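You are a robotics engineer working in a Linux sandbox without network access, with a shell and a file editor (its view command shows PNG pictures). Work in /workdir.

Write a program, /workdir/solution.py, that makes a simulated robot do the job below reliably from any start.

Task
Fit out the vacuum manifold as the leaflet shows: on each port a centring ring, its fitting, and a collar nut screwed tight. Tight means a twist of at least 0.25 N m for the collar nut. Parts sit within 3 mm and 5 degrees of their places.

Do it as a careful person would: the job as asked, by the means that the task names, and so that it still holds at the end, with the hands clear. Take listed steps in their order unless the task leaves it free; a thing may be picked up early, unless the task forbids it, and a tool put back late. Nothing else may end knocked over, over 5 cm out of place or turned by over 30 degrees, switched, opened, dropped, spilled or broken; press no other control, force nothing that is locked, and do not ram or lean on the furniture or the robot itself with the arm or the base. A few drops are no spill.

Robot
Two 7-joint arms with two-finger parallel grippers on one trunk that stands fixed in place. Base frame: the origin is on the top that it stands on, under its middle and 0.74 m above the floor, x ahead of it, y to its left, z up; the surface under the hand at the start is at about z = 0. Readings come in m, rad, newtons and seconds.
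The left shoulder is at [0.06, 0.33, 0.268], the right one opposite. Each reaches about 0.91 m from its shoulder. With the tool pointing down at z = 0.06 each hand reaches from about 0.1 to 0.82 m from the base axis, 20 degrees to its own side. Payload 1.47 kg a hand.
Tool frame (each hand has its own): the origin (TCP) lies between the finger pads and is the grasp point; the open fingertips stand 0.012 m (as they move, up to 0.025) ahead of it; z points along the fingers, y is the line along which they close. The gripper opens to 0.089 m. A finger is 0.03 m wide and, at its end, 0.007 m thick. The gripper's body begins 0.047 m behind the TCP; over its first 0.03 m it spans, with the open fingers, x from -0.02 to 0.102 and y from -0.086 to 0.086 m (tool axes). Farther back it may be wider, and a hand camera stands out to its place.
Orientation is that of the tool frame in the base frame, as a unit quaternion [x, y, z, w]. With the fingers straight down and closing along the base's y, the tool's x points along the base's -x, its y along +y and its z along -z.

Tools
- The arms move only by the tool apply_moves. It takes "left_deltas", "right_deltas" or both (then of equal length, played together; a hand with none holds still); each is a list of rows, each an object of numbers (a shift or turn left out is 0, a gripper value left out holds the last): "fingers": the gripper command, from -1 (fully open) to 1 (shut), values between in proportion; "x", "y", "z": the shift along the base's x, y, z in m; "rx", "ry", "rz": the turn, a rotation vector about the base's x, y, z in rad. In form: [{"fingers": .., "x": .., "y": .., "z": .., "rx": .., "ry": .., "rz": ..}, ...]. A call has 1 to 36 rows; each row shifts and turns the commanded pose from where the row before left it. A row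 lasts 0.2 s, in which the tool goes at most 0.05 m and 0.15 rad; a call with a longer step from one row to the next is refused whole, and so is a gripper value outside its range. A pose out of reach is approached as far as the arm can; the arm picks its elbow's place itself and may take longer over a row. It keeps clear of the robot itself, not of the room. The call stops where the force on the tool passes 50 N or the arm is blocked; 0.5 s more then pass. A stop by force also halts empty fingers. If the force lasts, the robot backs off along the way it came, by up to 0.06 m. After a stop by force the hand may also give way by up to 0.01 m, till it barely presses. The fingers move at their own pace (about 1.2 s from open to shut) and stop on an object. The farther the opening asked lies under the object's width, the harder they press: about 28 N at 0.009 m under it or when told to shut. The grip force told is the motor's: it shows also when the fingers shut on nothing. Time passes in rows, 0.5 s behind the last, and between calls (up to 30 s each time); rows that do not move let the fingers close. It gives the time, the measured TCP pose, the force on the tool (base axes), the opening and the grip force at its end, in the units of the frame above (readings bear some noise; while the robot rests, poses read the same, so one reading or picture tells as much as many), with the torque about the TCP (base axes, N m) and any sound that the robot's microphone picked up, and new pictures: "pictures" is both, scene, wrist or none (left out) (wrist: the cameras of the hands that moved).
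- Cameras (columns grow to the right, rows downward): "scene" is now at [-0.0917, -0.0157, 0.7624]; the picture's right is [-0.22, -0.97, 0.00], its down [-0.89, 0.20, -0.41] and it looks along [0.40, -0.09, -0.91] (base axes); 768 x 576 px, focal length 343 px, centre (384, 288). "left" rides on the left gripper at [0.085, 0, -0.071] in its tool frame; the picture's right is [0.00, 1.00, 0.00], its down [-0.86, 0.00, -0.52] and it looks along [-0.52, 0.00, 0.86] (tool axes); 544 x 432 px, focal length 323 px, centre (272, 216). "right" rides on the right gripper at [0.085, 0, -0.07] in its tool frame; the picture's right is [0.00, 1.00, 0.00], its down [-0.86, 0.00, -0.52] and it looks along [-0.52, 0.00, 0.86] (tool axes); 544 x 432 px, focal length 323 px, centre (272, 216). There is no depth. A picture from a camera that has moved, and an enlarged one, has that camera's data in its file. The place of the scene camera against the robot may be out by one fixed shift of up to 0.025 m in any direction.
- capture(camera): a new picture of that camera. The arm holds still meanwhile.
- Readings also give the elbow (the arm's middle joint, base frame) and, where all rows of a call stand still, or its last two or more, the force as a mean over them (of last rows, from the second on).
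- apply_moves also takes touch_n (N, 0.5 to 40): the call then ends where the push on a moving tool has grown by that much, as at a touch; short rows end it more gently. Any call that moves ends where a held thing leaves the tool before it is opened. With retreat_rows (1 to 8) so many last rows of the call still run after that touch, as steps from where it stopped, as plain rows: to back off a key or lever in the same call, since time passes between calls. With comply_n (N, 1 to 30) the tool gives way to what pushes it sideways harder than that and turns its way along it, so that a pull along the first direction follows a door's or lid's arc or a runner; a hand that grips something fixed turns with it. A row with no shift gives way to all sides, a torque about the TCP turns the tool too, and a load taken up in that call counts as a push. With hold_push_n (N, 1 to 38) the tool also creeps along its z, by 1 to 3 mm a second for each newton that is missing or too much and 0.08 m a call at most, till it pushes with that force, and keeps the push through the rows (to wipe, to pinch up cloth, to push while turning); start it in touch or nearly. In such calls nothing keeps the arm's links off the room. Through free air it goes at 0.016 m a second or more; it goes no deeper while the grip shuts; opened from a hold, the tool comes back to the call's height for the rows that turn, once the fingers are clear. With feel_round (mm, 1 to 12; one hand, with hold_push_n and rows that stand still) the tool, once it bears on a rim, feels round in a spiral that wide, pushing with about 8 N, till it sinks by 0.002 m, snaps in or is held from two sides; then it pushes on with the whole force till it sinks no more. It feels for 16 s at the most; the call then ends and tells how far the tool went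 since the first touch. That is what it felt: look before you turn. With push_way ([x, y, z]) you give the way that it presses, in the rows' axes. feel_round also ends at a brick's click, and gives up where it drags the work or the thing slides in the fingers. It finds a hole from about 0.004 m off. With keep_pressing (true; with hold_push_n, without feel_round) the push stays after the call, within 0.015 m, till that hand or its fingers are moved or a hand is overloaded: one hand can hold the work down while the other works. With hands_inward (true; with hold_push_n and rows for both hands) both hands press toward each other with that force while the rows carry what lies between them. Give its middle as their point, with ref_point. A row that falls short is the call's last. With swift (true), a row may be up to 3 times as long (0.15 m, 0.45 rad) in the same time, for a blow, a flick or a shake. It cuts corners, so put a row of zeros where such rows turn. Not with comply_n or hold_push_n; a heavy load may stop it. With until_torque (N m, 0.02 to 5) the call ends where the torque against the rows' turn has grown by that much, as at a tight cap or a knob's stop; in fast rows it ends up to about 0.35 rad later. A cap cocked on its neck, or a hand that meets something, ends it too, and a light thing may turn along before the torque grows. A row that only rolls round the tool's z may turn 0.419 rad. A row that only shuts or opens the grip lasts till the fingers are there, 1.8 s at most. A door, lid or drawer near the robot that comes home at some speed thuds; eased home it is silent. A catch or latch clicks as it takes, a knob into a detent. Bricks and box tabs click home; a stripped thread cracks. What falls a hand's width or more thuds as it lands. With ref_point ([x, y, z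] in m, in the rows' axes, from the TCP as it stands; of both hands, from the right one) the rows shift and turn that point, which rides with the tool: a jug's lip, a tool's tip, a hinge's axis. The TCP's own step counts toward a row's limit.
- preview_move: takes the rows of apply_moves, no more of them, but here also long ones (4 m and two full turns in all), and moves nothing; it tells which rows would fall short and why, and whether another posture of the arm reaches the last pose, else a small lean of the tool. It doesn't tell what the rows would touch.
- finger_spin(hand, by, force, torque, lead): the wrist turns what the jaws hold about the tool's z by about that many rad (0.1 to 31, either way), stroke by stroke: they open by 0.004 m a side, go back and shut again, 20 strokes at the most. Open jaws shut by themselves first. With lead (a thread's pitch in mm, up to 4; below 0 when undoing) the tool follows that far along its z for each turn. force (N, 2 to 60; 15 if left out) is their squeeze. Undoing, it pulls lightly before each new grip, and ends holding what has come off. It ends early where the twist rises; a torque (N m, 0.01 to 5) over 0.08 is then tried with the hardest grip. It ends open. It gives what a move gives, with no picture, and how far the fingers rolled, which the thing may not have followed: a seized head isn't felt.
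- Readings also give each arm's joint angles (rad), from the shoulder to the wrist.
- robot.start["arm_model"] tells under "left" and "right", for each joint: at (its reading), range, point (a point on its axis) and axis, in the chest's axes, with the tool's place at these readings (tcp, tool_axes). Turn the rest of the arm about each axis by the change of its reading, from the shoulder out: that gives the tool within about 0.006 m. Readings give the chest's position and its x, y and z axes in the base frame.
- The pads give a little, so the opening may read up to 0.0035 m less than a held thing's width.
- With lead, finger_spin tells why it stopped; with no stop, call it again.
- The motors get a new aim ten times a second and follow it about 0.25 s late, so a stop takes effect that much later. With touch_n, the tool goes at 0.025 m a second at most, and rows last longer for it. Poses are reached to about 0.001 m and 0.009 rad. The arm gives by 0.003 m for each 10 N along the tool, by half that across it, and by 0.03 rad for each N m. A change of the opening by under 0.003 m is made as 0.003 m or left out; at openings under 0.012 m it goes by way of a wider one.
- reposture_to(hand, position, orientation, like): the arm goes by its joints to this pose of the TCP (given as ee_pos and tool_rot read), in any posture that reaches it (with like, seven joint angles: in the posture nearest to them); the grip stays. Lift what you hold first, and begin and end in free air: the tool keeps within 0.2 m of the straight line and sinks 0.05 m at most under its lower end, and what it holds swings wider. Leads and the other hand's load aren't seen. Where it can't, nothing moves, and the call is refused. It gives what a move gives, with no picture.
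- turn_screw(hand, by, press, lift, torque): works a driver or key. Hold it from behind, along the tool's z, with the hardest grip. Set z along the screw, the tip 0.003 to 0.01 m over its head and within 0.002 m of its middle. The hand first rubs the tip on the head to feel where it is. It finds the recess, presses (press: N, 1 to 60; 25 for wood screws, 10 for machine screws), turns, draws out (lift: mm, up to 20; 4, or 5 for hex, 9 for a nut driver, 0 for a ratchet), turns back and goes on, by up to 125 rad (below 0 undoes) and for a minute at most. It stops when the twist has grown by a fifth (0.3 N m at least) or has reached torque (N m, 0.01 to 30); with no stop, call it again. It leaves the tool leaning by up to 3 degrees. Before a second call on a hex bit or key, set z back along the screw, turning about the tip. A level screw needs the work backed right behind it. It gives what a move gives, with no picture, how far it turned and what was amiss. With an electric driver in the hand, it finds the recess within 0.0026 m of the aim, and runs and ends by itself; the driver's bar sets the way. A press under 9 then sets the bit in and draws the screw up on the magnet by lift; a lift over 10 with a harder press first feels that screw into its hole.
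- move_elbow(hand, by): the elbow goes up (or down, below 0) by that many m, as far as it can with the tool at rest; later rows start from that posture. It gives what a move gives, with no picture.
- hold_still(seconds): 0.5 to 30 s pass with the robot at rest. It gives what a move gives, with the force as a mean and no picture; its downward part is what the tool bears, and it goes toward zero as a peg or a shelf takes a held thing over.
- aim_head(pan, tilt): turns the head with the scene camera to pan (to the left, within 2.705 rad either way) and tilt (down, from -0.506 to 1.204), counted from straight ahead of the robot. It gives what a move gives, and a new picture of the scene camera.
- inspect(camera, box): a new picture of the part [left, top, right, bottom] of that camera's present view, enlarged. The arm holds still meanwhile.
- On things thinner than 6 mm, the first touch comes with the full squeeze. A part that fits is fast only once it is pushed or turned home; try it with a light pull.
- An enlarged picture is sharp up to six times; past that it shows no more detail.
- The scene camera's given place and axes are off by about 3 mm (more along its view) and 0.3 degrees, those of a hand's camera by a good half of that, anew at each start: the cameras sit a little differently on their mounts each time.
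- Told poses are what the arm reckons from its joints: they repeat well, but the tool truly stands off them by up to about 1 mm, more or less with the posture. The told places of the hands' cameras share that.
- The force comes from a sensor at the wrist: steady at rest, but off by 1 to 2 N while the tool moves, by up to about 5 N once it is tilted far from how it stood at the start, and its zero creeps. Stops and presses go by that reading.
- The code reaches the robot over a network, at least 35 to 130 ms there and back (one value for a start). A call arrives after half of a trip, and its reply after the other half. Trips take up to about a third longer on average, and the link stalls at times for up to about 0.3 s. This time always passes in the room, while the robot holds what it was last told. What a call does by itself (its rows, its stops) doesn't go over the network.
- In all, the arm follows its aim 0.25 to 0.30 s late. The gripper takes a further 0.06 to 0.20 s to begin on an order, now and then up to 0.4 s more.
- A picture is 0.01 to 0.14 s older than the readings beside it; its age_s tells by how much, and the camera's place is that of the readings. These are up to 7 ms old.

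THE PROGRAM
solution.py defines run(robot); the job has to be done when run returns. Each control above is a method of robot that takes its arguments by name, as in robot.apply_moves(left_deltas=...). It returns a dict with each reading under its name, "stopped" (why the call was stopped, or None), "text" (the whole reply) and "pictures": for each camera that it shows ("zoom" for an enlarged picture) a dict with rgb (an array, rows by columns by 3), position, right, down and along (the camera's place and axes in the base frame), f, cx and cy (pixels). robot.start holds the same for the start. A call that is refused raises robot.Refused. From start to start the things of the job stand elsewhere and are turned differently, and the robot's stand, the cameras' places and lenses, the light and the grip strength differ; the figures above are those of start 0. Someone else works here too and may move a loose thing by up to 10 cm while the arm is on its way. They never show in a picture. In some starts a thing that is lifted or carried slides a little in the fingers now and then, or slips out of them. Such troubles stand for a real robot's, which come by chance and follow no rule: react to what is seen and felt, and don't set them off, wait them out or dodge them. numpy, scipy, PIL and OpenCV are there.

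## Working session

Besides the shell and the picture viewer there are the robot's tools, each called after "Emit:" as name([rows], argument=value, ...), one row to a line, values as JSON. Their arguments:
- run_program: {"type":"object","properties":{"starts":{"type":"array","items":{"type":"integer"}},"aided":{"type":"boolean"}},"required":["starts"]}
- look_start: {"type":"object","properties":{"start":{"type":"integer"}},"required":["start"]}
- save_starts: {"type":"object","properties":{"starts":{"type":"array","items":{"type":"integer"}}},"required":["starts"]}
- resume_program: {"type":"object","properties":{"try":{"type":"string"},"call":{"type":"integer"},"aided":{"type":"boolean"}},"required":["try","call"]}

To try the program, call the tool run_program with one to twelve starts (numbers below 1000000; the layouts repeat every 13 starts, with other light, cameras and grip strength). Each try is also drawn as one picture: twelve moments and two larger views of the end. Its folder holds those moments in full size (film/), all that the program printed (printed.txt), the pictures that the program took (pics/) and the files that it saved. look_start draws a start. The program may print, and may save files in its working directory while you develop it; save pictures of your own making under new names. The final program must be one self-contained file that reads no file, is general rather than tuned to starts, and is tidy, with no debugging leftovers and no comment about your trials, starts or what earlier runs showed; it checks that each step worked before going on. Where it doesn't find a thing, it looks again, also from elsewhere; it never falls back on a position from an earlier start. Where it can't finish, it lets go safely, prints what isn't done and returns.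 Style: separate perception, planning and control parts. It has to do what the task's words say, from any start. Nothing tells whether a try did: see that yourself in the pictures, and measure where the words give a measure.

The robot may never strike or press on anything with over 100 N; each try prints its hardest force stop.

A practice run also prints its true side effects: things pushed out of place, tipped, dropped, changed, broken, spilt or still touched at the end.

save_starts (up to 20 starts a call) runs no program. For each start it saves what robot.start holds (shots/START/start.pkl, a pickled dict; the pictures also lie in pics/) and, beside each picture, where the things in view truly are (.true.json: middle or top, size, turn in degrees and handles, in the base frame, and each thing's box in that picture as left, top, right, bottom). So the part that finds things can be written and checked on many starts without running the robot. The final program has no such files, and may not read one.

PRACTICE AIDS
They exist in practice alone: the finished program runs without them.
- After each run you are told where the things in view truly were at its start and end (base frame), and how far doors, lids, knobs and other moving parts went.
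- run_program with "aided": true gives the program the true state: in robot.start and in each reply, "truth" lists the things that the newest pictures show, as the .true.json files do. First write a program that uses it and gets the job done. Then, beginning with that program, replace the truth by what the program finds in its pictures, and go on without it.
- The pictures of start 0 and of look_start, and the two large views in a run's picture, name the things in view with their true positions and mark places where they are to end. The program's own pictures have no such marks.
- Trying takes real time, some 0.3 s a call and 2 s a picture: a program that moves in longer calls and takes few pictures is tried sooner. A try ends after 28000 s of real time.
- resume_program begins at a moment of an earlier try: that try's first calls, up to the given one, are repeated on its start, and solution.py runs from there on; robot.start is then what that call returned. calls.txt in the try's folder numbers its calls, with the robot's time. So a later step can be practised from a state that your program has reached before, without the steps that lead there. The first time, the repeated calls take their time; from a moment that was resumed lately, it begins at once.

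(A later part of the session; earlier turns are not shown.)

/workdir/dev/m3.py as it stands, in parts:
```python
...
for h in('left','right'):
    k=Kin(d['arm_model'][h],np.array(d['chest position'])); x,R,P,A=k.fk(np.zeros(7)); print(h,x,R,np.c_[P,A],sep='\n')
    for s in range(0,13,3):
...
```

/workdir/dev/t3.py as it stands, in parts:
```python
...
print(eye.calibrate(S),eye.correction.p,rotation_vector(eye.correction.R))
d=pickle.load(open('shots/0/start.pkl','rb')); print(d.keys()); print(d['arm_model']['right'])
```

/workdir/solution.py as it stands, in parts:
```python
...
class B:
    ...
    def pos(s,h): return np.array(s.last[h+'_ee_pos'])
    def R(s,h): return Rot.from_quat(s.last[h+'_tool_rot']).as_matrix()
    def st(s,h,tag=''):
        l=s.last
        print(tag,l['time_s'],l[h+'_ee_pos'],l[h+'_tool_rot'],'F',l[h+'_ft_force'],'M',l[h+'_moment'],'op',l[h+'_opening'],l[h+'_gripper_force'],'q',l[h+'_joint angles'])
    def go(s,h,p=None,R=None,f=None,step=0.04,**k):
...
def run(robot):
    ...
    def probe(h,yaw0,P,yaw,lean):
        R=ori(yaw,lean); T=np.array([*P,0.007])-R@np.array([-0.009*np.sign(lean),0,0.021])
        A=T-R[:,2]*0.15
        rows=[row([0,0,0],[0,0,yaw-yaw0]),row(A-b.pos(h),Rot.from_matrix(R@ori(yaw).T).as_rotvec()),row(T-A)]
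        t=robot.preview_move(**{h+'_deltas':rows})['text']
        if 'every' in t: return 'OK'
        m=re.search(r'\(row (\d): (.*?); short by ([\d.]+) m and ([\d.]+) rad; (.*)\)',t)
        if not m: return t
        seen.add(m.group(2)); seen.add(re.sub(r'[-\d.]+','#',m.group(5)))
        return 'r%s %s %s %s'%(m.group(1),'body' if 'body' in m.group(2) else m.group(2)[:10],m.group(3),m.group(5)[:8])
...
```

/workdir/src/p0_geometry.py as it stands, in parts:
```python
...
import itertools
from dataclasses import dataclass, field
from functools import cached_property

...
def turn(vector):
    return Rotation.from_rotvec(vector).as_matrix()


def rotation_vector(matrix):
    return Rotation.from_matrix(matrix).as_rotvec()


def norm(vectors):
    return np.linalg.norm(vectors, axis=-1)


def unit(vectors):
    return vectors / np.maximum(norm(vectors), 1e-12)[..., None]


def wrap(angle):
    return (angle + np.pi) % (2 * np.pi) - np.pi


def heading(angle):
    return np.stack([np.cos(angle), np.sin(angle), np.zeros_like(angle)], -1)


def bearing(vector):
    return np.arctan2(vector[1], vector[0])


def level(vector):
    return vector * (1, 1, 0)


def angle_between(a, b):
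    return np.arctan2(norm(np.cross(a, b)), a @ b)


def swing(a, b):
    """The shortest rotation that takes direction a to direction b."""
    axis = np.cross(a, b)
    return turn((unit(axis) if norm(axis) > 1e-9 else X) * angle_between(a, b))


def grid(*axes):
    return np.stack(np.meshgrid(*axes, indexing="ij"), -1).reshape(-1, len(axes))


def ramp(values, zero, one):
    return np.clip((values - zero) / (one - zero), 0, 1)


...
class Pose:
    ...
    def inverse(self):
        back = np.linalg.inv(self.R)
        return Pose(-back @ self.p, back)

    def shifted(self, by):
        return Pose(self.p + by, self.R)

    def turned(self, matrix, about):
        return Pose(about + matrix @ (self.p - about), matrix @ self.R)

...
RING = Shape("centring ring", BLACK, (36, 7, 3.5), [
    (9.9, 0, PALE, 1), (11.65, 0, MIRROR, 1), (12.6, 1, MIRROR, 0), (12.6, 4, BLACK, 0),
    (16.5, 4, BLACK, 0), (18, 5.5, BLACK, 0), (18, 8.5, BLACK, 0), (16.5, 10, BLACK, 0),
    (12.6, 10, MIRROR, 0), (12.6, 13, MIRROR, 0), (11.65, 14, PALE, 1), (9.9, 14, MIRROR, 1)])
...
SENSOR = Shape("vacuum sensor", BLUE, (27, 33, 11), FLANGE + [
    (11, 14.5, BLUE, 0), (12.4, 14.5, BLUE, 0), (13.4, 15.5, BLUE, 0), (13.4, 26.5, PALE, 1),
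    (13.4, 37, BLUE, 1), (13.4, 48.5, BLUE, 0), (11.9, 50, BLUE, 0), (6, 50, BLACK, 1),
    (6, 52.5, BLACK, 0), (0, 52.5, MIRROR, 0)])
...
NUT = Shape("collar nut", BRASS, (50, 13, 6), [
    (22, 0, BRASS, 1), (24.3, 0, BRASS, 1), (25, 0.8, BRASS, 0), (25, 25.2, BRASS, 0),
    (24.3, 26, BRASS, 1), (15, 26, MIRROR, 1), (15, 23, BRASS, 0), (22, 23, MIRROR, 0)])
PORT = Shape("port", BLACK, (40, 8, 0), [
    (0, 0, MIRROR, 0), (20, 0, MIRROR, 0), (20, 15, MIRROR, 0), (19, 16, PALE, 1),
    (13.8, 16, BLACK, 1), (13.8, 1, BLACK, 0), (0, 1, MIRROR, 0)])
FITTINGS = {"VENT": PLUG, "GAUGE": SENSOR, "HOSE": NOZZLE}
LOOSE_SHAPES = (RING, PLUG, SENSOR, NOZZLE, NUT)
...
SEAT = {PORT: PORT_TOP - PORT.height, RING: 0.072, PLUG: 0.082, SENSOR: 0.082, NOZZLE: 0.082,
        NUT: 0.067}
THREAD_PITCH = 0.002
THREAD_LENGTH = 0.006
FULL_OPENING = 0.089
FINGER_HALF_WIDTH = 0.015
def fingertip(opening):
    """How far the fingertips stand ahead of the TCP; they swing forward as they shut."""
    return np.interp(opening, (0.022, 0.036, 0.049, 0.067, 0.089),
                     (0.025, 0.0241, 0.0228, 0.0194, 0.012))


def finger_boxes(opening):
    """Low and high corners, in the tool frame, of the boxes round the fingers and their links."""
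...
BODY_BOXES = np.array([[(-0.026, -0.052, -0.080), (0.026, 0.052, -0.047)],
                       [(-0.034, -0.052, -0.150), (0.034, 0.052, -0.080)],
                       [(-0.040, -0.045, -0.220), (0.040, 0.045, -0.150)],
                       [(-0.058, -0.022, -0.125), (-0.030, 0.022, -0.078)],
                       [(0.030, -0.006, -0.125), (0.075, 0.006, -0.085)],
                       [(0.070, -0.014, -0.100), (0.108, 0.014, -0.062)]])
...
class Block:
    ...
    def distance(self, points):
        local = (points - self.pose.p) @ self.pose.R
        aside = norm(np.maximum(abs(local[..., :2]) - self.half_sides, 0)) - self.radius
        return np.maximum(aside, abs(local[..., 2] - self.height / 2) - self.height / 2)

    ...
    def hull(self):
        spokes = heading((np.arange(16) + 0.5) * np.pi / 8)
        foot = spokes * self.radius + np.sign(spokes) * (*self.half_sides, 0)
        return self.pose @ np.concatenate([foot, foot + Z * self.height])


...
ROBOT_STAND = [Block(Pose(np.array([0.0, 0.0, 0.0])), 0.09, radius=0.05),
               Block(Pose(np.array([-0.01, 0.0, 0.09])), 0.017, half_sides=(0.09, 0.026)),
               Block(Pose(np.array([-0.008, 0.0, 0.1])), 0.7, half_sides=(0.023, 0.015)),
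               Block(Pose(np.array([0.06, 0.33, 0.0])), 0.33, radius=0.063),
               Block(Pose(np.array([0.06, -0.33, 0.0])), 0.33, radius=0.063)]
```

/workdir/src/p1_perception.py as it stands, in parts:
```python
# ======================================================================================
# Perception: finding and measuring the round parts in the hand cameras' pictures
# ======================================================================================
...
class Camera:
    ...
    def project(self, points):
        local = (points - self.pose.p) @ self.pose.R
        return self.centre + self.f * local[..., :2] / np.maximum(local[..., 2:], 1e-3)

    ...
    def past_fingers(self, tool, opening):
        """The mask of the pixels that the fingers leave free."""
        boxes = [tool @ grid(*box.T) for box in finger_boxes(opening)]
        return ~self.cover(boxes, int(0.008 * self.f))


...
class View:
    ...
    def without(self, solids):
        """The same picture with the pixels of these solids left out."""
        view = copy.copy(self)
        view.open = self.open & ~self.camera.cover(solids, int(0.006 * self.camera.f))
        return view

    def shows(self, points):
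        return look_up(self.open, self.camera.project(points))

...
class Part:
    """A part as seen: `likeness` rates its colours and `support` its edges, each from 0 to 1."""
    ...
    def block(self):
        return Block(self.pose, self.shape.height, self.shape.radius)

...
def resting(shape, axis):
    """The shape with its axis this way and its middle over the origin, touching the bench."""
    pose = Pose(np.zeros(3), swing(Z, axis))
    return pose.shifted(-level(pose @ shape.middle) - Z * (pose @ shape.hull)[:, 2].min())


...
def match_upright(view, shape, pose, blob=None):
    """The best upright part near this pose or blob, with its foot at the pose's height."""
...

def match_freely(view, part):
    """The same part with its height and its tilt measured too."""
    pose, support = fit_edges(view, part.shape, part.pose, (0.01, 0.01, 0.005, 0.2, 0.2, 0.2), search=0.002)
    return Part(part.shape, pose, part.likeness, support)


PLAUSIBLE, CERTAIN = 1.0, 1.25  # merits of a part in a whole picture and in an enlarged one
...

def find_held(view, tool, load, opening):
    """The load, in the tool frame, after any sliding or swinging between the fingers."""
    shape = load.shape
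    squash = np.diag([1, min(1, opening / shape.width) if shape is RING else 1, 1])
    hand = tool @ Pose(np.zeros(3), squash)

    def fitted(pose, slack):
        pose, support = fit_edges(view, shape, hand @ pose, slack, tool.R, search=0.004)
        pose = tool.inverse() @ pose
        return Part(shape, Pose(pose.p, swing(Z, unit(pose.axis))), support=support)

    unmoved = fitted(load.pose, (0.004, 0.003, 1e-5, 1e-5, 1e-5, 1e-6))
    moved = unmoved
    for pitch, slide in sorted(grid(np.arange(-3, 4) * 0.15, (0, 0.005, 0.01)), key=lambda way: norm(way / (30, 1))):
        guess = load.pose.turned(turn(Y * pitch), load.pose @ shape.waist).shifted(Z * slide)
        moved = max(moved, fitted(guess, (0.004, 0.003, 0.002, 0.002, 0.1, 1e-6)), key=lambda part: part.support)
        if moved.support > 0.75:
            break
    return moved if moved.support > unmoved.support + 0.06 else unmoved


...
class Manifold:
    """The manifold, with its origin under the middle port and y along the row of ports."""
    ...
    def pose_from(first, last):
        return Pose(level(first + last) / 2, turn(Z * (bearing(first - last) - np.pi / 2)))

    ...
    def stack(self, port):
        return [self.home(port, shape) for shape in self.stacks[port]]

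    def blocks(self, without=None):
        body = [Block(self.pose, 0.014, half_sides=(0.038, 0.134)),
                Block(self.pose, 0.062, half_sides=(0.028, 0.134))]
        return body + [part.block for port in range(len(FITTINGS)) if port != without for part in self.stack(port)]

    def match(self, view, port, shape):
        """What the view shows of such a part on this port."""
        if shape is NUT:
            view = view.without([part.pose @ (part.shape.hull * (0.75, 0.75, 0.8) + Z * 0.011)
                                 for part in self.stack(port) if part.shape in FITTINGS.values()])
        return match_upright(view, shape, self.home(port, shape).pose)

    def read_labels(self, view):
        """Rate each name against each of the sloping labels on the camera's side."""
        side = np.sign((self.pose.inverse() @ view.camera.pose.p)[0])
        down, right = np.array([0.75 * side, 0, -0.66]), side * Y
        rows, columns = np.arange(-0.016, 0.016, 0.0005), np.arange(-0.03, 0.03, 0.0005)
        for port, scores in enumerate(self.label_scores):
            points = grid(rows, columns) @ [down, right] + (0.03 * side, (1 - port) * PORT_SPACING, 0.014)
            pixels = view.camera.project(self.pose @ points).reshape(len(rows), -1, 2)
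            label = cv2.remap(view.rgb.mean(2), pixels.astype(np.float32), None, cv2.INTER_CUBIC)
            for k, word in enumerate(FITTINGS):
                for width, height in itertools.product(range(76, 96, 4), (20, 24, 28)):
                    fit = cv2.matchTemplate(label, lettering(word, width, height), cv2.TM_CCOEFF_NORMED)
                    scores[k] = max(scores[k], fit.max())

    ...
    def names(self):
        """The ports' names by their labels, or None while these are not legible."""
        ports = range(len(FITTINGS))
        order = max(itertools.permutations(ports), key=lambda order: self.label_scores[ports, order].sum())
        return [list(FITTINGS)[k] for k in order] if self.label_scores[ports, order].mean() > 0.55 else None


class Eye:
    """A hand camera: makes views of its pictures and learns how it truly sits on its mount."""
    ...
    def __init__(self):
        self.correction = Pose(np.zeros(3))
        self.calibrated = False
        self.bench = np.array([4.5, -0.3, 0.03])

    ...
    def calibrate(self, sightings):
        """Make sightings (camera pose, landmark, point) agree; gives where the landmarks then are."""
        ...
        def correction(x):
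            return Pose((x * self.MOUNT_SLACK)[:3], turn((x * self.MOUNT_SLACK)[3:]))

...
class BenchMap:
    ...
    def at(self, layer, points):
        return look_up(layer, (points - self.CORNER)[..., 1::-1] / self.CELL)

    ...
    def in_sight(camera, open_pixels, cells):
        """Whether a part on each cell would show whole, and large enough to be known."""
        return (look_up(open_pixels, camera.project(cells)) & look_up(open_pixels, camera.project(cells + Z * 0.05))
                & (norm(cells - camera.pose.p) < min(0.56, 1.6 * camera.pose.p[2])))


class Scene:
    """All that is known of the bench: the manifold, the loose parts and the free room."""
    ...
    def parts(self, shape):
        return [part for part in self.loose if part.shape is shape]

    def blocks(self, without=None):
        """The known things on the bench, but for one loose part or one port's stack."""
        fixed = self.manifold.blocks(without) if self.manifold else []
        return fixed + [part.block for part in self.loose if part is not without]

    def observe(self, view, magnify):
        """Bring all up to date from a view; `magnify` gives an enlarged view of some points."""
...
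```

```bash
cd /workdir && sed -i 's/range(76, 96, 4), (20, 24, 28)/range(80, 94, 2), (16, 19, 22)/' src/p1_perception.py && cat > src/p2_planning.py <<'EOF'
# ======================================================================================
# Planning: where a hand should go, and by which way
# ======================================================================================

DOWN = np.diag([-1.0, 1.0, -1.0])
YAWS = np.linspace(0, 2 * np.pi, 24, endpoint=False)
JAW_PLAY = 0.014  # how much wider than a part the fingers open round it
HOVER = 0.05  # the gap through which the camera sees a port past the held part


class Reach:
    """One arm's workspace. A stance is a tool pose as seen from the shoulder: azimuth, radius,
    height, two leans and the roll, which is zero when the camera points outward."""

    def __init__(self, shoulder):
        self.shoulder, self.outward = shoulder, np.sign(shoulder[1])

    def pose(self, stance):
        azimuth, radius, height, *lean, roll = stance
        return Pose(level(self.shoulder) + radius * heading(azimuth) + Z * height,
                    turn(Z * azimuth) @ turn((*lean, 0)) @ turn(Z * (np.pi + roll)) @ DOWN)

    def stance(self, pose, roll_near=0.0):
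        offset = level(pose.p - self.shoulder)
        attitude = turn(-Z * bearing(offset)) @ pose.R
        lean = swing(-Z, attitude[:, 2])
        roll = roll_near + wrap(bearing(lean.T @ attitude[:, 0]) - roll_near)
        return np.array([bearing(offset), norm(offset), pose.p[2], *rotation_vector(lean)[:2], roll])

    def stretch(self, point, axis=-Z):
        """0 with the elbow at ease, 1 with the arm as folded or as straight as it goes."""
        wrist = point - 0.247 * axis - self.shoulder
        span = np.hypot(wrist @ axis, norm(np.cross(wrist, axis)) - 0.076)
        return np.maximum(np.maximum(0.19 - span, span - 0.575), 0) / 0.05

    def strain(self, pose):
        """The cost of a pose near the ends of the joints; infinite beyond them."""
        worst = max(self.stretch(pose.p, pose.axis), (abs(self.stance(pose)[5]) - 2.1) / 0.65)
        return 0.5 * worst ** 2 if worst < 1 else np.inf

    def serves(self, part):
        """Whether the arm can work at ease over this part."""
        return self.stretch(part.middle + Z * 0.1) < 0.5

    def resting_place(self, roll):
        return self.pose((self.outward * 0.9, 0.3, 0.36, 0, 0, np.clip(roll, -1.5, 1.5)))


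@lru_cache
def gripper_points(millimetres_open):
    """Points all over the gripper, in the tool frame."""
    points = []
    for boxes, spacing in ((finger_boxes(millimetres_open / 1000), 0.016), (BODY_BOXES, 0.027)):
        for low, high in boxes:
            shares = grid(*[np.linspace(0, 1, int(side / spacing) + 2) for side in abs(high - low)])
            points.append(low + shares[(shares % 1 == 0).any(1)] * (high - low))
    return np.concatenate(points)


class Room:
    """The obstacles at one moment: known solids, and the space that was never seen to be free."""

    def __init__(self, scene, without=None):
        self.map, self.blocks = scene.map, scene.blocks(without) + ROBOT_STAND
        self.ceiling = ndimage.gaussian_filter(ndimage.maximum_filter(scene.map.ceiling, 3), 1.5)

    def gap(self, points):
        return min(block.distance(points).min() for block in self.blocks)

    def risk(self, points):
        """How deep the points reach into unseen space."""
        return max(0.0, np.max(self.map.at(self.ceiling, points) - points[:, 2]))

    def hazard(self, points, wanted_gap):
        gap = self.gap(points)
        if gap < 0.002 or points[:, 2].min() < 0.001:
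            return np.inf
        return 3 * max(0.0, 1 - gap / wanted_gap) ** 2 + 15 * self.risk(points)

    def elbow_room(self):
        """For each cell of the map, how far off the nearest thing is."""
        free = ndimage.distance_transform_edt(self.map.ceiling < 0.01) * self.map.CELL
        cells = self.map.cells
        return np.min([free] + [block.distance(cells + Z * block.pose.p[2]) for block in self.blocks], 0)


@dataclass(eq=False)
class Goal:
    """A pose for an arm's tool, and the stand-off from which it is entered in a straight line."""
    arm: "Arm"
    pose: Pose
    standoff: Pose
    cost: float = 0.0


def ranked(goals, room, opening, shunned, tries=24):
    """The feasible goals, best first; those like a shunned pose or an earlier goal come later."""
    def resemblance(pose):
        return np.array([np.exp(-(norm(goal.pose.p - pose.p) / 0.05) ** 2 - 8 * np.sum((goal.pose.R - pose.R) ** 2))
                         for goal in goals])

    def cost(goal):
        reach = goal.arm.reach
        total = goal.cost + max(reach.strain(goal.pose), reach.strain(goal.standoff))
        if np.isfinite(total):
            way = np.linspace(0, goal.standoff.p - goal.pose.p, 3)
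            total += room.hazard((goal.pose @ hand + way[:, None]).reshape(-1, 3), 0.013)
            total += 0.03 * abs(reach.stance(goal.pose)[5] - goal.arm.stance[5])
        return total

    hand = gripper_points(round(opening * 1000))
    costs = np.array([cost(goal) for goal in goals]) + 2 * sum(resemblance(pose) for pose in shunned)
    for _ in range(min(tries, np.isfinite(costs).sum())):
        best = costs.argmin()
        yield goals[best]
        costs += resemblance(goals[best].pose)
        costs[best] = np.inf


def plan_route(reach, start, pose, room, hand):
    """Poses that lead up, round the shoulder and down to `pose`, as low as is safe; or None."""
    end = reach.stance(pose)
    change = end - start
    steps = np.max(abs(change) * ((start[1] + end[1]) / 0.06, 1 / 0.03, 0, 10, 10, 1 / 0.27))
    shares = np.linspace(0, 1, min(int(steps) + 2, 26))
    timings = [shares, ramp(shares, 0, 0.4), ramp(shares, 0.6, 1)]
    best, least = None, np.inf
    for lift, outward, rolling in itertools.product(np.arange(0, 0.3, 0.04), range(3), range(3)):
        height = max(start[2], end[2]) + lift
        cost = 4 * lift + 0.1 * (outward > 0) + 0.1 * (rolling > 0)
        if cost >= least or height > 0.45:
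            continue
        progress = np.stack([timings[k] for k in (0, outward, 0, outward, outward, rolling)], 1)
        cruise = start + progress * change
        cruise[:, 2] = height
        rise = np.linspace(start, cruise[0], int((height - start[2]) / 0.03) + 1)[1:]
        sink = np.linspace(end, cruise[-1], int((height - end[2]) / 0.03) + 1)[1:]
        for stance in (*cruise[1:-1], *rise, *sink):
            tool = reach.pose(stance)
            cost += room.hazard(tool @ hand, 0.025) + 20 * max(0, reach.stretch(tool.p, tool.axis) - 0.9)
            if cost >= least:
                break
        else:
            best, least = [reach.pose(stance) for stance in cruise] + [pose], cost
    return best


def grasps(part, arm, cost):
    """All ways for the arm to grip the part across its waist."""
    shape, axis = part.shape, part.pose.axis
    standing = abs(axis[2]) > 0.98
    yaws = YAWS if standing else bearing(axis) + np.array([0, np.pi])
    leans = np.arange(-2, 3) * 0.25 if part.tilt < 0.2 else np.arange(-9, 10) * 0.125
    tip = fingertip(shape.width)
    for yaw, lean in itertools.product(yaws, leans):
        attitude = turn(Z * yaw) @ DOWN @ turn(Y * lean)
        low_side = -np.sign(attitude[2, 0]) if lean else 0
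        point = part.pose @ shape.waist - attitude @ (0.008 * low_side, 0, tip - shape.overlap)
        lowest = point[2] + attitude[2] @ (FINGER_HALF_WIDTH * low_side, 0, tip)
        pose = Pose(point + Z * max(0, 0.0025 - lowest), attitude)
        clear = max(SENSOR.height, part.hull[:, 2].max()) + 0.015 - lowest
        for retreat in [Z] + [pose.axis / pose.axis[2]] * (0 < abs(lean) < 0.6):
            yield Goal(arm, pose, pose.shifted(clear * retreat), cost + 4 * angle_between(axis, -pose.axis))


def holding(load, yaw, spot, tilt=0.0):
    """The tool pose at which the load stands on this spot, with only this much of its tilt left."""
    righting = rotation_vector(swing(load.pose.axis, -Z))
    attitude = turn(Z * yaw) @ DOWN @ turn(righting - tilt * unit(righting))
    return Pose(spot - level(attitude @ load.middle) - Z * np.min(load.hull @ attitude[2]), attitude)


def placings(arm, home, below):
    """All ways for the arm to bring its load home on a port, over the part below."""
    rise = below.hull[:, 2].max() + HOVER - home.pose.p[2]
    poses = [holding(arm.load, yaw, home.pose.p) for yaw in YAWS]
    return [Goal(arm, pose, pose.shifted(Z * rise)) for pose in poses]


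def set_downs(arm, room, taker):
    """Ways for the arm to put its load on a free spot where `taker` can grip it from straight above."""
    cells, goals = room.map.cells, []
    merit = (np.minimum(room.elbow_room(), 0.09) - 0.1 * norm(cells - level(arm.tool.p))
             - 0.1 * arm.reach.stretch(cells) - 0.1 * taker.reach.stretch(cells)
             - 0.5 * np.max([0.13 - block.distance(cells + Z * 0.1) for block in ROBOT_STAND], 0).clip(0))
    for _ in range(5):
        spot = cells.reshape(-1, 3)[merit.argmax()]
        for yaw, tilt in itertools.product(YAWS, (0, 0.2, np.pi / 2)):
            pose = holding(arm.load, yaw, spot, tilt)
            goals.append(Goal(arm, pose, pose.shifted(Z * 0.06), 4 * tilt - 10 * merit.max()))
        merit[norm(cells - spot) < 0.07] = -np.inf
    return goals


def vantages(arm, bench_map, chance, cost):
    """The arm's best places to look from, for a thing that has this chance of being on each cell."""
    cells, chance = bench_map.cells[::2, ::2], chance[::2, ::2] / chance[::2, ::2].sum()
    open_pixels, goals = arm.camera.past_fingers(Pose(np.zeros(3)), FULL_OPENING), []
    for stance in grid(np.arange(-4, 5) * 0.4, (0.25, 0.35, 0.45, 0.55), (0.22, 0.33), [0], [0], np.arange(-2, 3) * 1.1):
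        pose = arm.reach.pose(stance)
        camera = replace(arm.camera, pose=pose @ arm.camera.pose)
        gain = chance[bench_map.in_sight(camera, open_pixels, cells)].sum()
        goals.append(Goal(arm, pose, pose, cost - 0.5 * np.log(gain + 1e-6)))
    return sorted(goals, key=lambda goal: goal.cost)[:150]


def overlooks(arm, point, height, roll):
    """Poses over this point, with a roll as near as may be to the one asked."""
    azimuth, radius = arm.reach.stance(Pose(point, DOWN))[:2]
    for change in np.arange(-4, 5) * 0.2:
        pose = arm.reach.pose((azimuth, radius, height, 0, 0, roll + change))
        yield Goal(arm, pose, pose, abs(change))
EOF
cat > src/p3_control.py <<'EOF'
# ======================================================================================
# Control: one arm with its gripper and its camera
# ======================================================================================

class Mishap(Exception):
    """A step did not work out; it may be tried again."""


class Arm:
    """Drives one arm. `aim` is the pose last commanded, `load` the held part in the tool frame."""

    def __init__(self, robot, side):
        self.robot, self.side, self.eye, self.load = robot, side, Eye(), None
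        start = robot.start
        self.reach = Reach(np.add(start["arm_model"][side]["point"][0], start["chest position"]))
        self.read(start)
        self.aim = self.tool
        camera = self.eye.view(start["pictures"][side], self.tool, self.opening).camera
        self.camera = replace(camera, pose=self.tool.inverse() @ camera.pose)

    def read(self, reply):
        """Take over a reply's readings; gives why the call was stopped, if it was."""
        def reading(name):
            return np.array(reply[f"{self.side}_{name}"], float)

        self.tool = Pose(reading("ee_pos"), Rotation.from_quat(reading("tool_rot")).as_matrix())
        self.stance = self.reach.stance(self.tool, self.reach.outward * reading("joint angles")[6])
        self.opening, self.squeeze = float(reading("opening")), float(reading("gripper_force"))
        self.elbow, self.force = reading("elbow"), reading("ft_force")
        return reply["stopped"] or ""

    @property
    def held(self):
        """The load in the base frame."""
        return Part(self.load.shape, self.tool @ self.load.pose)

    def look(self):
        reply = self.robot.capture(camera=self.side)
        return self.eye.view(reply["pictures"][self.side], self.tool, self.opening)

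    def magnify(self, points):
        """An enlarged view that takes in these points."""
        pixels = self.camera.project(self.tool.inverse() @ points)
        low, high, size = pixels.min(0), pixels.max(0), np.array(self.camera.size[::-1])
        half = size / 2 * np.clip(np.max((1.2 * (high - low) + 24) / size), 1 / 6, 1)
        middle = np.clip((low + high) / 2, half, size - half)
        reply = self.robot.inspect(camera=self.side, box=[round(edge) for edge in (*middle - half, *middle + half)])
        return self.eye.view(reply["pictures"]["zoom"], self.tool, self.opening, enlarged=True)

    def rows(self, poses, pace, turn_pace):
        """The rows that lead from the aim through these poses, each within the two paces."""
        rows = []
        for before, pose in zip([self.aim, *poses], poses):
            shift, spin = pose.p - before.p, rotation_vector(pose.R @ before.R.T)
            count = int(max(norm(shift) / pace, norm(spin) / turn_pace)) + 1
            rows += [dict(zip(("x", "y", "z", "rx", "ry", "rz"), (np.r_[shift, spin] / count).tolist()))] * count
        return rows

    def can_follow(self, poses):
        try:
            reply = self.robot.preview_move(**{f"{self.side}_deltas": self.rows(poses, 1.0, 2.0)})
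        except self.robot.Refused:
            return False
        return "fall short" not in reply["text"]

    def play(self, rows, **options):
        """Run the rows; tells whether a touch that was asked for ended them."""
        for first in range(0, len(rows), 36):
            reply = self.robot.apply_moves(**{f"{self.side}_deltas": rows[first:first + 36]}, **options)
            stopped = self.read(reply)
            if stopped:
                self.aim = self.tool
                if "asked" not in stopped:
                    raise Mishap(stopped)
                return True
        return False

    def move(self, poses, pace=0.048, opening=None, **options):
        """Go through the poses at so many metres a row; tells whether a touch ended the move."""
        fingers = {} if opening is None else self.finger_row(opening)
        if self.play([row | fingers for row in self.rows(poses + poses[-1:], pace, 0.148)], **options):
            return True
        miss, skew = self.tool.p - poses[-1].p, rotation_vector(self.tool.R @ poses[-1].R.T)
        self.aim = Pose(poses[-1].p + miss / 2, turn(skew / 2) @ poses[-1].R)
        if norm(miss) > 0.006 or norm(skew) > 0.06:
            self.aim = self.tool
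            raise Mishap(f"the {self.side} arm fell short of its goal")
        return False

    def settle(self, pose):
        """Go to the pose, and edge closer while the tool stands beside it."""
        for _ in range(4):
            self.move([pose], pace=0.02)
            if norm(level(self.tool.p - pose.p)) < 0.0005:
                break

    @staticmethod
    def finger_row(opening):
        return {"fingers": float(np.clip(1 - 2 * opening / FULL_OPENING, -1, 1))}

    def grips(self, shape):
        return self.squeeze > 1.5 and abs(self.opening - shape.width) < 0.007

    def grip(self, part):
        """Shut the fingers on the part; a rubber ring is only nipped, so that it stays round."""
        self.play([self.finger_row(RING.width - 0.004 if part.shape is RING else 0)])
        if not self.grips(part.shape):
            return False
        pose = self.tool.inverse() @ part.pose
        pose = pose.turned(swing(pose.axis, pose.axis * (1, 0, 1)), pose @ part.shape.waist)
        self.load = Part(part.shape, pose.shifted(-Y * (pose @ part.shape.waist)))
        return True

    def release(self, opening):
        self.load = None
        self.play([self.finger_row(opening)])

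    def raise_elbow(self):
        """Bring the elbow back over the line from the shoulder to the hand if it has sunk aside."""
        if abs(np.cross(heading(self.stance[0]), self.elbow - self.reach.shoulder)[2]) > 0.06:
            with suppress(self.robot.Refused):
                self.read(self.robot.move_elbow(hand=self.side, by=0.2))
                self.aim = self.tool

    def spin(self, angle, torque):
        """Screw what lies between the fingers; tells whether the twist rose to this torque."""
        reply = self.robot.finger_spin(hand=self.side, by=angle, force=30, torque=torque,
                                       lead=float(np.sign(angle) * THREAD_PITCH * 1000))
        stopped = self.read(reply)
        self.aim = self.tool
        return "torque asked" in stopped
EOF
cat > src/p4_job.py <<'EOF'
# ======================================================================================
# The job: rings, fittings and nuts, in the leaflet's order
# ======================================================================================

TIGHT = 0.45  # N m, with a margin over the 0.25 that is asked for


class Stuck(Exception):
    """The job cannot be finished."""


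class Job:
    """One arm works at a time, while the other rests out of its way."""

    def __init__(self, robot):
        self.robot, self.scene = robot, Scene()
        self.arms = [Arm(robot, side) for side in ("left", "right")]
        self.arm = None
        self.resting = set()
        self.shunned = []
        self.last_seen = {}

    @property
    def manifold(self):
        return self.scene.manifold

    def work(self):
        self.find_manifold()
        fittings = [FITTINGS[name] for name in self.manifold.names]
        for layer in ([RING] * len(fittings), fittings, [NUT] * len(fittings)):
            for port, shape in enumerate(layer):
                self.fit(shape, port, layer[port:].count(shape))

    def undone(self):
        if not self.manifold or not self.manifold.names:
            return ["all rings, fittings and nuts"]
        return [f"the {shape.name} on {name}" for name, stack in zip(self.manifold.names, self.manifold.stacks)
                for shape in (RING, FITTINGS[name], NUT) if shape not in stack]

    # ---- getting about

    def travel(self, arm, pose, opening=None, onward=()):
        """Take the arm to the pose, if there is a clear way there and on through `onward`."""
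        room = Room(self.scene)
        hand = gripper_points(round(1000 * max(arm.opening, opening or 0)))
        if arm.load:
            hand = np.concatenate([hand, arm.load.hull])
        arm.raise_elbow()
        route = plan_route(arm.reach, arm.stance, pose, room, hand)
        if not route or not arm.can_follow([*route, *onward]):
            return False
        self.resting.discard(arm)
        for blind, leg in itertools.groupby(route, lambda tool: room.risk(tool @ hand) > 0.02):
            if arm.move(list(leg), opening=opening, **{"touch_n": 8} if blind else {}):
                self.shunned.append(pose)
                raise Mishap("the hand met something on its way")
        return True

    def rest(self, arm):
        if arm not in self.resting and self.travel(arm, arm.reach.resting_place(arm.stance[5])):
            self.resting.add(arm)

    def approach(self, goals, opening, without=None):
        """Go to the stand-off of the best goal that can be reached; gives that goal."""
        for goal in ranked(list(goals), Room(self.scene, without), opening, self.shunned):
            for other in self.arms:
                if other is not goal.arm:
                    self.rest(other)
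            self.arm = goal.arm
            if self.travel(goal.arm, goal.standoff, None if goal.arm.load else opening, [goal.pose]):
                return goal
        raise Mishap("there is no clear way for the hand")

    def back_off(self):
        """After a mishap, see whether the load is still held, and lift the hand clear."""
        arm = self.arm
        if arm.load and not arm.grips(arm.load.shape):
            self.lose(arm.held)
            arm.load = None
        with suppress(Mishap, self.robot.Refused):
            if arm.tool.p[2] < 0.2:
                arm.move([arm.tool.shifted(Z * 0.05)], touch_n=15)

    # ---- looking

    def look(self):
        view = self.arm.look()
        self.scene.observe(view, self.arm.magnify)
        return view

    def search(self, found, around, spread, looks):
        """Look from one place after another, ever farther round a point, until `found` holds."""
        bench_map = self.scene.map
        for look in range(looks):
            if found():
                return
            chance = bench_map.unsearched * np.exp(-(norm(bench_map.cells - level(around)) / (spread + 0.02 * look)) ** 2)
            goals = [goal for arm in self.arms for goal in vantages(arm, bench_map, chance, 0.2 * (arm is not self.arm))]
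            self.shunned.append(self.approach(goals, FULL_OPENING).pose)
            self.look()

    def find_manifold(self):
        for self.arm in self.arms:
            self.look()
        self.search(lambda: self.manifold, 0.3 * heading(self.robot.start["head pan, tilt"][0]), 0.15, 12)
        if not self.manifold:
            raise Stuck("the manifold is nowhere to be seen")
        for arm in self.arms[::-1]:
            if arm.reach.serves(self.manifold.home(1, PORT)):
                self.study_ports(arm)
        if not self.manifold.names:
            raise Stuck("the labels of the ports cannot be read")

    def study_ports(self, arm):
        """See the ports from all round, to read their labels and to calibrate the arm's camera."""
        manifold, sightings = self.manifold, []
        for height, roll in ((0.2, 2.1), (0.27, 0.7), (0.17, -0.7), (0.23, -2.1)):
            self.approach(overlooks(arm, manifold.pose.p, height, roll), FULL_OPENING)
            view = self.look()
            manifold.read_labels(view)
            for port in range(len(manifold.stacks)):
                seen = manifold.match(view, port, PORT)
                if seen.merit > PLAUSIBLE and view.shows(seen.hull).all():
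                    sightings.append((view.camera.pose, port, seen.middle))
        ports = arm.eye.calibrate(sightings)
        manifold.pose = Manifold.pose_from(ports[0], ports[2])

    def lose(self, part):
        self.scene.loose = [known for known in self.scene.loose if known is not part]
        self.scene.map.unsearched[:] = 1
        self.last_seen[part.shape] = part.middle

    def find(self, shape, count):
        """A loose part of this shape, after a search for all `count` that should be about."""
        around, spread = (self.last_seen[shape], 0.1) if shape in self.last_seen else (self.manifold.pose.p, 0.3)
        self.search(lambda: len(self.scene.parts(shape)) >= count, around, spread, 12)
        if not self.scene.parts(shape):
            raise Stuck(f"no {shape.name} is to be seen")
        return min(self.scene.parts(shape), key=lambda part: norm(part.middle - self.arm.tool.p))

    # ---- handling

    def fit(self, shape, port, count):
        """Bring a part of this shape home on the port."""
        home = self.manifold.home(port, shape)
        fitters = [arm for arm in self.arms if arm.eye.calibrated and arm.reach.serves(home)]
        self.shunned = []
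        for _ in range(12):
            try:
                if self.arm.load:
                    self.set_down(self.arm if self.arm in fitters else fitters[0])
                self.pick_up(self.find(shape, count), fitters)
                if self.arm in fitters and angle_between(self.arm.load.pose.axis, -Z) < 0.15:
                    self.put_on(port)
                    self.manifold.stacks[port].append(shape)
                    return
            except (Mishap, self.robot.Refused) as mishap:
                print(f"{shape.name} for {self.manifold.names[port]}: {mishap}")
                self.back_off()
        raise Stuck(f"the {shape.name} would not go on {self.manifold.names[port]}")

    def pick_up(self, part, fitters):
        shape, planned = part.shape, part.middle
        opening = shape.width + JAW_PLAY
        goals = [goal for arm in self.arms
                 for goal in grasps(part, arm, (arm not in fitters) + 0.15 * (arm is not self.arm))]
        goal = self.approach(goals, opening, without=part)
        arm = goal.arm
        seen = match_upright(self.look(), shape, part.pose)
        if seen.merit < PLAUSIBLE:
            self.lose(part)
            raise Mishap("it is no longer where it was")
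        shift, part.pose = seen.middle - planned, seen.pose
        grasp, standoff = goal.pose.shifted(shift), goal.standoff.shifted(shift)
        if Room(self.scene, part).gap(grasp @ gripper_points(round(1000 * opening))) < 0.001:
            raise Mishap("something is in the fingers' way")
        arm.settle(standoff)
        if arm.move([grasp], touch_n=5) or not arm.grip(part):
            self.shunned.append(grasp)
            arm.release(opening)
            arm.move([standoff], pace=0.02)
            raise Mishap("the fingers did not get hold of it")
        self.scene.loose = [known for known in self.scene.loose if known is not part]
        arm.move([standoff], pace=0.02)

    def set_down(self, taker):
        """Put the load on a free spot of the bench, to be gripped afresh."""
        arm = self.arm
        opening = arm.load.shape.width + JAW_PLAY
        goal = self.approach(set_downs(arm, Room(self.scene), taker), opening)
        if not arm.move([goal.pose.shifted(Z * 0.006)], touch_n=4):
            arm.move([goal.pose.shifted(-Z * 0.001)], pace=0.0015, touch_n=3)
        self.scene.loose.append(arm.held)
        arm.release(opening)
        arm.move([goal.standoff], pace=0.02)

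    def put_on(self, port):
        arm, shape = self.arm, self.arm.load.shape
        home, below = self.manifold.home(port, shape), self.manifold.stack(port)[-1]
        hover = self.approach(placings(arm, home, below), shape.width + JAW_PLAY, without=port).standoff
        for _ in range(3):
            if self.lower_onto(self.line_up(port, below)):
                break
            arm.move([hover], pace=0.02)
        else:
            raise Mishap("it would not go down on its seat")
        if shape is NUT:
            self.tighten()
        else:
            arm.release(shape.width + JAW_PLAY)
        arm.move([arm.aim.shifted(Z * (hover.p[2] - arm.aim.p[2]))], pace=0.02)
        seen = match_freely(view := arm.magnify(home.hull), self.manifold.match(view, port, shape))
        if seen.merit < PLAUSIBLE or norm(seen.middle - home.middle) > 0.003 or seen.tilt > 0.08:
            raise Stuck("it does not sit in its place")

    def line_up(self, port, below):
        """Measure the load and the part that it goes on in one picture; gives that part."""
        arm = self.arm
        view = arm.magnify(np.concatenate([arm.held.hull, below.hull]))
        load = find_held(view, arm.tool, arm.load, arm.opening)
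        if load.support < 0.4:
            raise Mishap("it cannot be made out between the fingers")
        arm.load = load
        if angle_between(load.pose.axis, -Z) > 0.2:
            raise Mishap("it has swung round between the fingers")
        seen = self.manifold.match(view.without([arm.held.hull]), port, below.shape)
        if seen.merit < PLAUSIBLE:
            raise Mishap(f"the {below.shape.name} under it does not show")
        return seen

    def lower_onto(self, below):
        """Lower the load by touch onto the part below; tells whether it went all the way."""
        arm, shape = self.arm, self.arm.load.shape
        seat = SEAT[shape] + (THREAD_LENGTH if shape is NUT else 0)
        attitude = swing(arm.held.pose.axis, Z) @ arm.tool.R

        def with_foot_at(height):
            return Pose(level(below.middle) + Z * height - attitude @ arm.load.pose.p, attitude)

        arm.settle(with_foot_at(below.hull[:, 2].max() + 0.004))
        if shape is not NUT or not arm.move([with_foot_at(seat + 0.007)], touch_n=3):
            arm.move([with_foot_at(seat - 0.001)], pace=0.001, touch_n=3)
        return arm.held.pose.p[2] < seat + 0.0018

    def tighten(self):
        """Screw the nut, which has just taken its thread, down until it is tight."""
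        arm = self.arm
        centred = Pose(level(arm.held.middle) + Z * arm.tool.p[2], swing(arm.tool.axis, -Z) @ arm.tool.R)
        arm.release(NUT.width + 0.008)
        arm.settle(centred)
        for _ in range(4):
            if arm.spin(25.0, TIGHT):
                return
        raise Mishap("it does not come tight")

    def finish(self):
        """Put down what is still held, and take both hands clear."""
        for arm in self.arms:
            with suppress(Mishap, self.robot.Refused):
                if arm.load:
                    self.set_down(arm)
                self.rest(arm)


def run(robot):
    job = Job(robot)
    try:
        job.work()
    except (Stuck, Mishap, robot.Refused) as reason:
        print(f"Stopped: {reason}.")
    finally:
        job.finish()
        print(f"Not done: {', '.join(job.undone())}." if job.undone() else "The manifold is fitted out.")
EOF
python3 - <<'EOF'
s=open('/workdir/src/p0_geometry.py').read()
s=s.replace("from dataclasses import dataclass, field\nfrom functools import cached_property","from contextlib import suppress\nfrom dataclasses import dataclass, field, replace\nfrom functools import cached_property, lru_cache")
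open('/workdir/src/p0_geometry.py','w').write(s)
EOF
cat > dev/wrap.py <<'EOF'


# ---------------- development wrapper (not part of the final file)
import pickle, time, traceback
_LOG = []; _T = [0.0]; _TRUTH = {}
def _mm(v): return np.round(np.asarray(v) * 1000, 1).tolist()
def _fmt(a):
    if isinstance(a, Part): return f"<{a.shape.name.split()[-1]} {_mm(a.pose.p)} ax{np.round(a.pose.axis, 3).tolist()} l{a.likeness:.2f} s{a.support:.2f}>"
    if isinstance(a, Shape): return a.name.split()[-1]
    if isinstance(a, Arm): return a.side
    if isinstance(a, Goal): return f"<goal {a.arm.side} {_mm(a.pose.p)} st{np.round(a.arm.reach.stance(a.pose), 2).tolist()} c{a.cost:.2f}>"
    if isinstance(a, Pose): return f"<pose {_mm(a.p)}>"
    if isinstance(a, (bool, np.bool_, int, str)) or a is None: return str(a)
    if isinstance(a, float): return f"{a:.4f}"
    if isinstance(a, (list, tuple)) and len(a) < 5: return "[" + ",".join(map(_fmt, a)) + "]"
    return "."
def _trace(owner, name, before=False, extra=None):
    f = globals().get(name) if owner is None else getattr(owner, name, None)
    if f is None: return
    def g(*a, **k):
        args = " ".join(s for s in map(_fmt, a) if s != ".")
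        if before: print(f"[{_T[0]:.0f} #{len(_LOG)}] > {name} {args}")
        t = time.process_time(); r = f(*a, **k); t = time.process_time() - t
        if not before: print(f"[{_T[0]:.0f} #{len(_LOG)}]    {name} {args} -> {_fmt(r)} {extra(*a) if extra else ''}" + (f" cpu{t:.1f}" if t > 2 else ""))
        return r
    if owner is None: globals()[name] = g
    else: setattr(owner, name, g)
def _st(arm): return f"tcp{_mm(arm.tool.p)} F{arm.force.tolist()} op{arm.opening} sq{arm.squeeze}" + (f" held{_fmt(arm.held)}" if arm.load else "")
for _n in ("fit", "pick_up", "set_down", "put_on", "tighten", "study_ports", "back_off", "finish", "lose", "unscrew", "nudge"): _trace(Job, _n, True)
_trace(Job, "approach"); _trace(Job, "line_up"); _trace(Job, "lower_onto", extra=lambda j, *a: _st(j.arm))
_trace(Job, "inspect")
_trace(Arm, "grip", extra=lambda a, *b: _st(a)); _trace(Arm, "spin", extra=lambda a, *b: _st(a))
_trace(None, "find_held"); _trace(None, "match_freely"); _trace(None, "match_fallen")
_trace(Eye, "calibrate", extra=lambda e, s: f"n{len(s)} {_mm(e.correction.p)} {_mm(rotation_vector(e.correction.R))}")
_SEEN = set()
def _news(job, *a):
    now = set(job.scene.loose); s = " ".join(["+" + _fmt(p) for p in now - _SEEN] + ["-" + _fmt(p.shape) for p in _SEEN - now])
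    _SEEN.clear(); _SEEN.update(now); return s
_trace(Job, "look", extra=_news)
class _Proxy:
    def __init__(s, robot): s._r = robot; s.Refused = robot.Refused; s.start = {k: v for k, v in robot.start.items() if k != "truth"}
    def __getattr__(s, name):
        def call(**k):
            try: r = getattr(s._r, name)(**k)
            except s.Refused as e:
                print("   REFUSED", name, e); _LOG.append((name, k, str(e))); raise
            keep = dict(r)
            if r.get("pictures"): keep["pictures"] = {c: {**p, "rgb": cv2.imencode(".png", p["rgb"])[1]} for c, p in r["pictures"].items()}
            if name != "preview_move": keep["text"] = r["text"][-400:]
            _LOG.append((name, k, keep)); _T[0] = r.get("time_s", _T[0])
            if r.get("stopped") and "as was asked" not in r["stopped"]: print(f"[{_T[0]:.0f} #{len(_LOG)}]    STOP", name, r["stopped"])
            for key in r:
                if "sound" in key or "heard" in key or key in ("fingers rolled", "strokes"): print(f"[{_T[0]:.0f} #{len(_LOG)}]      {key}: {r[key]}")
            if name == "preview_move" and "every row" not in r["text"]: print("      PREVIEW", r["text"][:230].replace("\n", " "))
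            return {a: b for a, b in r.items() if a != "truth"}
        return call
_run = run
def run(robot):
    proxy = _Proxy(robot); t = time.time()
    try: _run(proxy)
    except Exception: print(traceback.format_exc())
    finally:
        print(f"sim {_T[0]} real {time.time() - t:.0f} cpu {time.process_time():.0f} calls {len(_LOG)} pics {sum(n in ('capture', 'inspect') for n, _, _ in _LOG)}")
        if not getattr(robot, "replay", False): pickle.dump((proxy.start, _LOG), open("log.pkl", "wb"))
EOF
cat > build.sh <<'EOF'
#!/bin/bash
# build.sh [final]  : final file, or with the development wrapper (+ extra files)
cd /workdir
python3 - "$@" <<'PY'
import sys,glob
s="\n\n".join(open(f).read() for f in sorted(glob.glob('src/p*.py')))
open('dev/clean.py','w').write(s)
if sys.argv[1:]!=['final']: s+=open('dev/wrap.py').read()+"".join(open(f).read() for f in sys.argv[1:])
compile(s,'solution.py','exec'); open('solution.py','w').write(s); print(len(s.splitlines()),'lines')
PY
EOF
chmod +x build.sh; bash build.sh
cat > dev/dry.py <<'EOF'
# planning smoke test on the true layouts, without the robot
import sys,json,pickle,time
sys.path.insert(0,'/workdir'); from solution import *; import solution as S
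class R:
    class Refused(Exception): pass
for s in range(13):
    r=R(); r.start=pickle.load(open(f'shots/{s}/start.pkl','rb')); job=Job(r)
    T={(t['name'],tuple(t['centre'])) for c in('scene','left','right') for t in json.load(open(f'shots/{s}/pics/000_{c}.true.json'))['things']}
    job.scene.map.ceiling[:]=0; C=job.scene.map.cells
    for n,c in T:
        for sh in LOOSE_SHAPES:
            if sh.name==n: job.scene.loose.append(Part(sh,Pose(level(np.array(c)))))
        if n=='leaflet': job.scene.map.ceiling[(abs(C[...,0]-c[0])<0.097)&(abs(C[...,1]-c[1])<0.21)]=0.28
    for p in job.scene.loose:
        t=time.time(); goals=[g for a in job.arms for g in grasps(p,a,0)]
        g=next(ranked(goals,Room(job.scene,p),p.shape.width+JAW_PLAY,[]),None); t1=time.time()
        route=g and plan_route(g.arm.reach,g.arm.stance,g.standoff,Room(job.scene),gripper_points(50))
        if not route or g.cost>0 or s==0: print(s,S._fmt(p),S._fmt(g),route and len(route),round(t1-t,2),round(time.time()-t1,2))
print(len(gripper_points(50)))
t=time.time(); v=vantages(job.arms[0],job.scene.map,job.scene.map.unsearched,0); print(time.time()-t)
EOF
python3 dev/dry.py
```

```text
1471 linesTraceback (most recent call last):
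  File "/workdir/dev/dry.py", line 15, in <module>
    t=time.time(); goals=[g for a in job.arms for g in grasps(p,a,0)]
                                                       ~~~~~~^^^^^^^
  File "/workdir/solution.py", line 949, in grasps
    for retreat in [Z] + [pose.axis / pose.axis[2]] * (0 < abs(lean) < 0.6):
                         ~~~~~~~~~~~~~~~~~~~~~~~~~~~^~~~~~~~~~~~~~~~~~~~~~~
TypeError: can't multiply sequence by non-int of type 'numpy.bool'
```

```bash
cd /workdir && sed -i 's|for retreat in \[Z\] + \[pose.axis / pose.axis\[2\]\] \* (0 < abs(lean) < 0.6):|for retreat in [Z, pose.axis / pose.axis[2]] if 0 < abs(lean) < 0.6 else [Z]:|' src/p2_planning.py && wc -l src/* && bash build.sh && python3 dev/dry.py
```

```text
  256 src/p0_geometry.py
  527 src/p1_perception.py
  212 src/p2_planning.py
  131 src/p3_control.py
  273 src/p4_job.py
 1399 total
1471 lines
0 <ring [143.0, -63.0, 0.0] ax[0.0, 0.0, 1.0] l1.00 s1.00> <goal right [143.0, -63.0, 27.6] st[1.27, 0.28, 0.03, 0.0, 0.0, 2.13] c0.00> 13 0.5 0.01
0 <sensor [384.0, -65.0, 0.0] ax[0.0, 0.0, 1.0] l1.00 s1.00> <goal left [384.0, -65.0, 46.7] st[-0.88, 0.51, 0.05, 0.0, 0.0, -2.0] c0.00> 6 0.53 0.01
0 <nut [322.0, -283.0, 0.0] ax[0.0, 0.0, 1.0] l1.00 s1.00> <goal right [322.0, -283.0, 29.6] st[0.18, 0.27, 0.03, 0.0, 0.0, 2.18] c0.00> 5 0.42 0.01
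0 <nut [374.0, -162.0, 0.0] ax[0.0, 0.0, 1.0] l1.00 s1.00> <goal left [374.0, -162.0, 29.6] st[-1.0, 0.58, 0.03, 0.0, 0.0, -2.14] c0.00> 8 0.52 0.01
0 <ring [261.0, 108.0, 0.0] ax[0.0, 0.0, 1.0] l1.00 s1.00> <goal left [261.0, 108.0, 27.6] st[-0.84, 0.3, 0.03, 0.0, 0.0, -2.04] c0.00> 7 0.52 0.01
0 <ring [189.0, 172.0, 0.0] ax[0.0, 0.0, 1.0] l1.00 s1.00> <goal right [189.0, 172.0, 27.6] st[1.32, 0.52, 0.03, 0.0, 0.0, 2.08] c0.00> 18 0.44 0.01
0 <nut [155.0, -183.0, 0.0] ax[0.0, 0.0, 1.0] l1.00 s1.00> <goal left [155.0, -183.0, 29.6] st[-1.39, 0.52, 0.03, 0.0, 0.0, -2.02] c0.00> 13 0.41 0.01
0 <nozzle [129.0, 17.0, 0.0] ax[0.0, 0.0, 1.0] l1.00 s1.00> <goal right [129.0, 17.0, 45.0] st[1.37, 0.35, 0.04, 0.0, 0.0, -0.85] c0.00> 16 0.53 0.01
0 <plug [516.0, 184.0, 0.0] ax[0.0, 0.0, 1.0] l1.00 s1.00> <goal left [516.0, 184.0, 46.9] st[-0.31, 0.48, 0.05, 0.0, 0.0, 1.88] c0.00> 19 0.46 0.04
1 <nozzle [136.0, -487.0, 0.0] ax[0.0, 0.0, 1.0] l1.00 s1.00> <goal right [133.9, -483.3, 46.5] st[-1.12, 0.17, 0.05, -0.02, 0.25, 0.07] c1.00> 10 0.21 0.01
1 <plug [180.0, -326.0, 0.0] ax[0.0, 0.0, 1.0] l1.00 s1.00> <goal left [176.9, -329.1, 48.4] st[-1.4, 0.67, 0.05, -0.2, -0.14, 2.18] c1.00> 19 0.3 0.22
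4 <ring [115.0, 9.0, 0.0] ax[0.0, 0.0, 1.0] l1.00 s1.00> <goal right [112.4, 9.7, 29.6] st[1.42, 0.34, 0.03, 0.25, -0.03, -1.68] c1.00> 20 0.49 0.05
4 <ring [398.0, -183.0, 0.0] ax[0.0, 0.0, 1.0] l1.00 s1.00> <goal left [400.7, -183.0, 29.6] st[-0.98, 0.62, 0.03, 0.21, -0.14, -2.16] c1.00> 9 0.49 0.01
4 <nut [399.0, -50.0, 0.0] ax[0.0, 0.0, 1.0] l1.00 s1.00> <goal left [402.5, -49.1, 31.1] st[-0.84, 0.51, 0.03, 0.22, -0.11, -2.04] c1.00> 5 0.53 0.01
5 <ring [96.0, -56.0, 0.0] ax[0.0, 0.0, 1.0] l1.00 s1.00> <goal left [94.1, -54.1, 29.6] st[-1.48, 0.39, 0.03, -0.16, 0.19, 0.7] c1.00> 15 0.54 0.11
5 <nut [157.0, -258.0, 0.0] ax[0.0, 0.0, 1.0] l1.00 s1.00> <goal left [153.4, -258.0, 31.1] st[-1.41, 0.6, 0.03, -0.25, 0.04, 1.41] c1.00> 17 0.35 0.18
6 <ring [60.0, -80.0, 0.0] ax[0.0, 0.0, 1.0] l1.00 s1.00> <goal left [60.0, -77.3, 29.6] st[-1.57, 0.41, 0.03, -0.0, 0.25, 0.0] c1.00> 16 0.52 0.1
6 <nut [243.0, -364.0, 0.0] ax[0.0, 0.0, 1.0] l1.00 s1.00> <goal left [243.9, -367.5, 31.1] st[-1.31, 0.72, 0.03, 0.0, -0.25, 0.0] c1.00> 15 0.33 0.13
7 <nut [499.0, -359.0, 0.0] ax[0.0, 0.0, 1.0] l1.00 s1.00> <goal right [499.0, -355.4, 31.1] st[-0.06, 0.44, 0.03, 0.25, 0.01, -1.51] c1.00> 20 0.37 0.02
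8 <ring [403.0, -47.0, 0.0] ax[0.0, 0.0, 1.0] l1.00 s1.00> <goal left [405.6, -46.3, 29.6] st[-0.83, 0.51, 0.03, 0.22, -0.12, -2.05] c1.00> 6 0.55 0.01
8 <nut [400.0, -150.0, 0.0] ax[0.0, 0.0, 1.0] l1.00 s1.00> <goal left [403.5, -149.1, 31.1] st[-0.95, 0.59, 0.03, 0.23, -0.09, -1.93] c1.00> 9 0.56 0.01
9 <ring [82.0, -26.0, 0.0] ax[0.0, 0.0, 1.0] l1.00 s1.00> <goal left [84.8, -26.7, 30.8] st[-1.5, 0.36, 0.03, -0.47, 0.16, -1.9] c2.00> 13 0.56 0.01
12 <nut [195.0, -419.0, 0.0] ax[0.0, 0.0, 1.0] l1.00 s1.00> <goal right [191.8, -417.2, 31.1] st[-0.59, 0.16, 0.03, -0.02, 0.25, 0.06] c1.00> 11 0.22 0.01
488
0.3283255100250244
```

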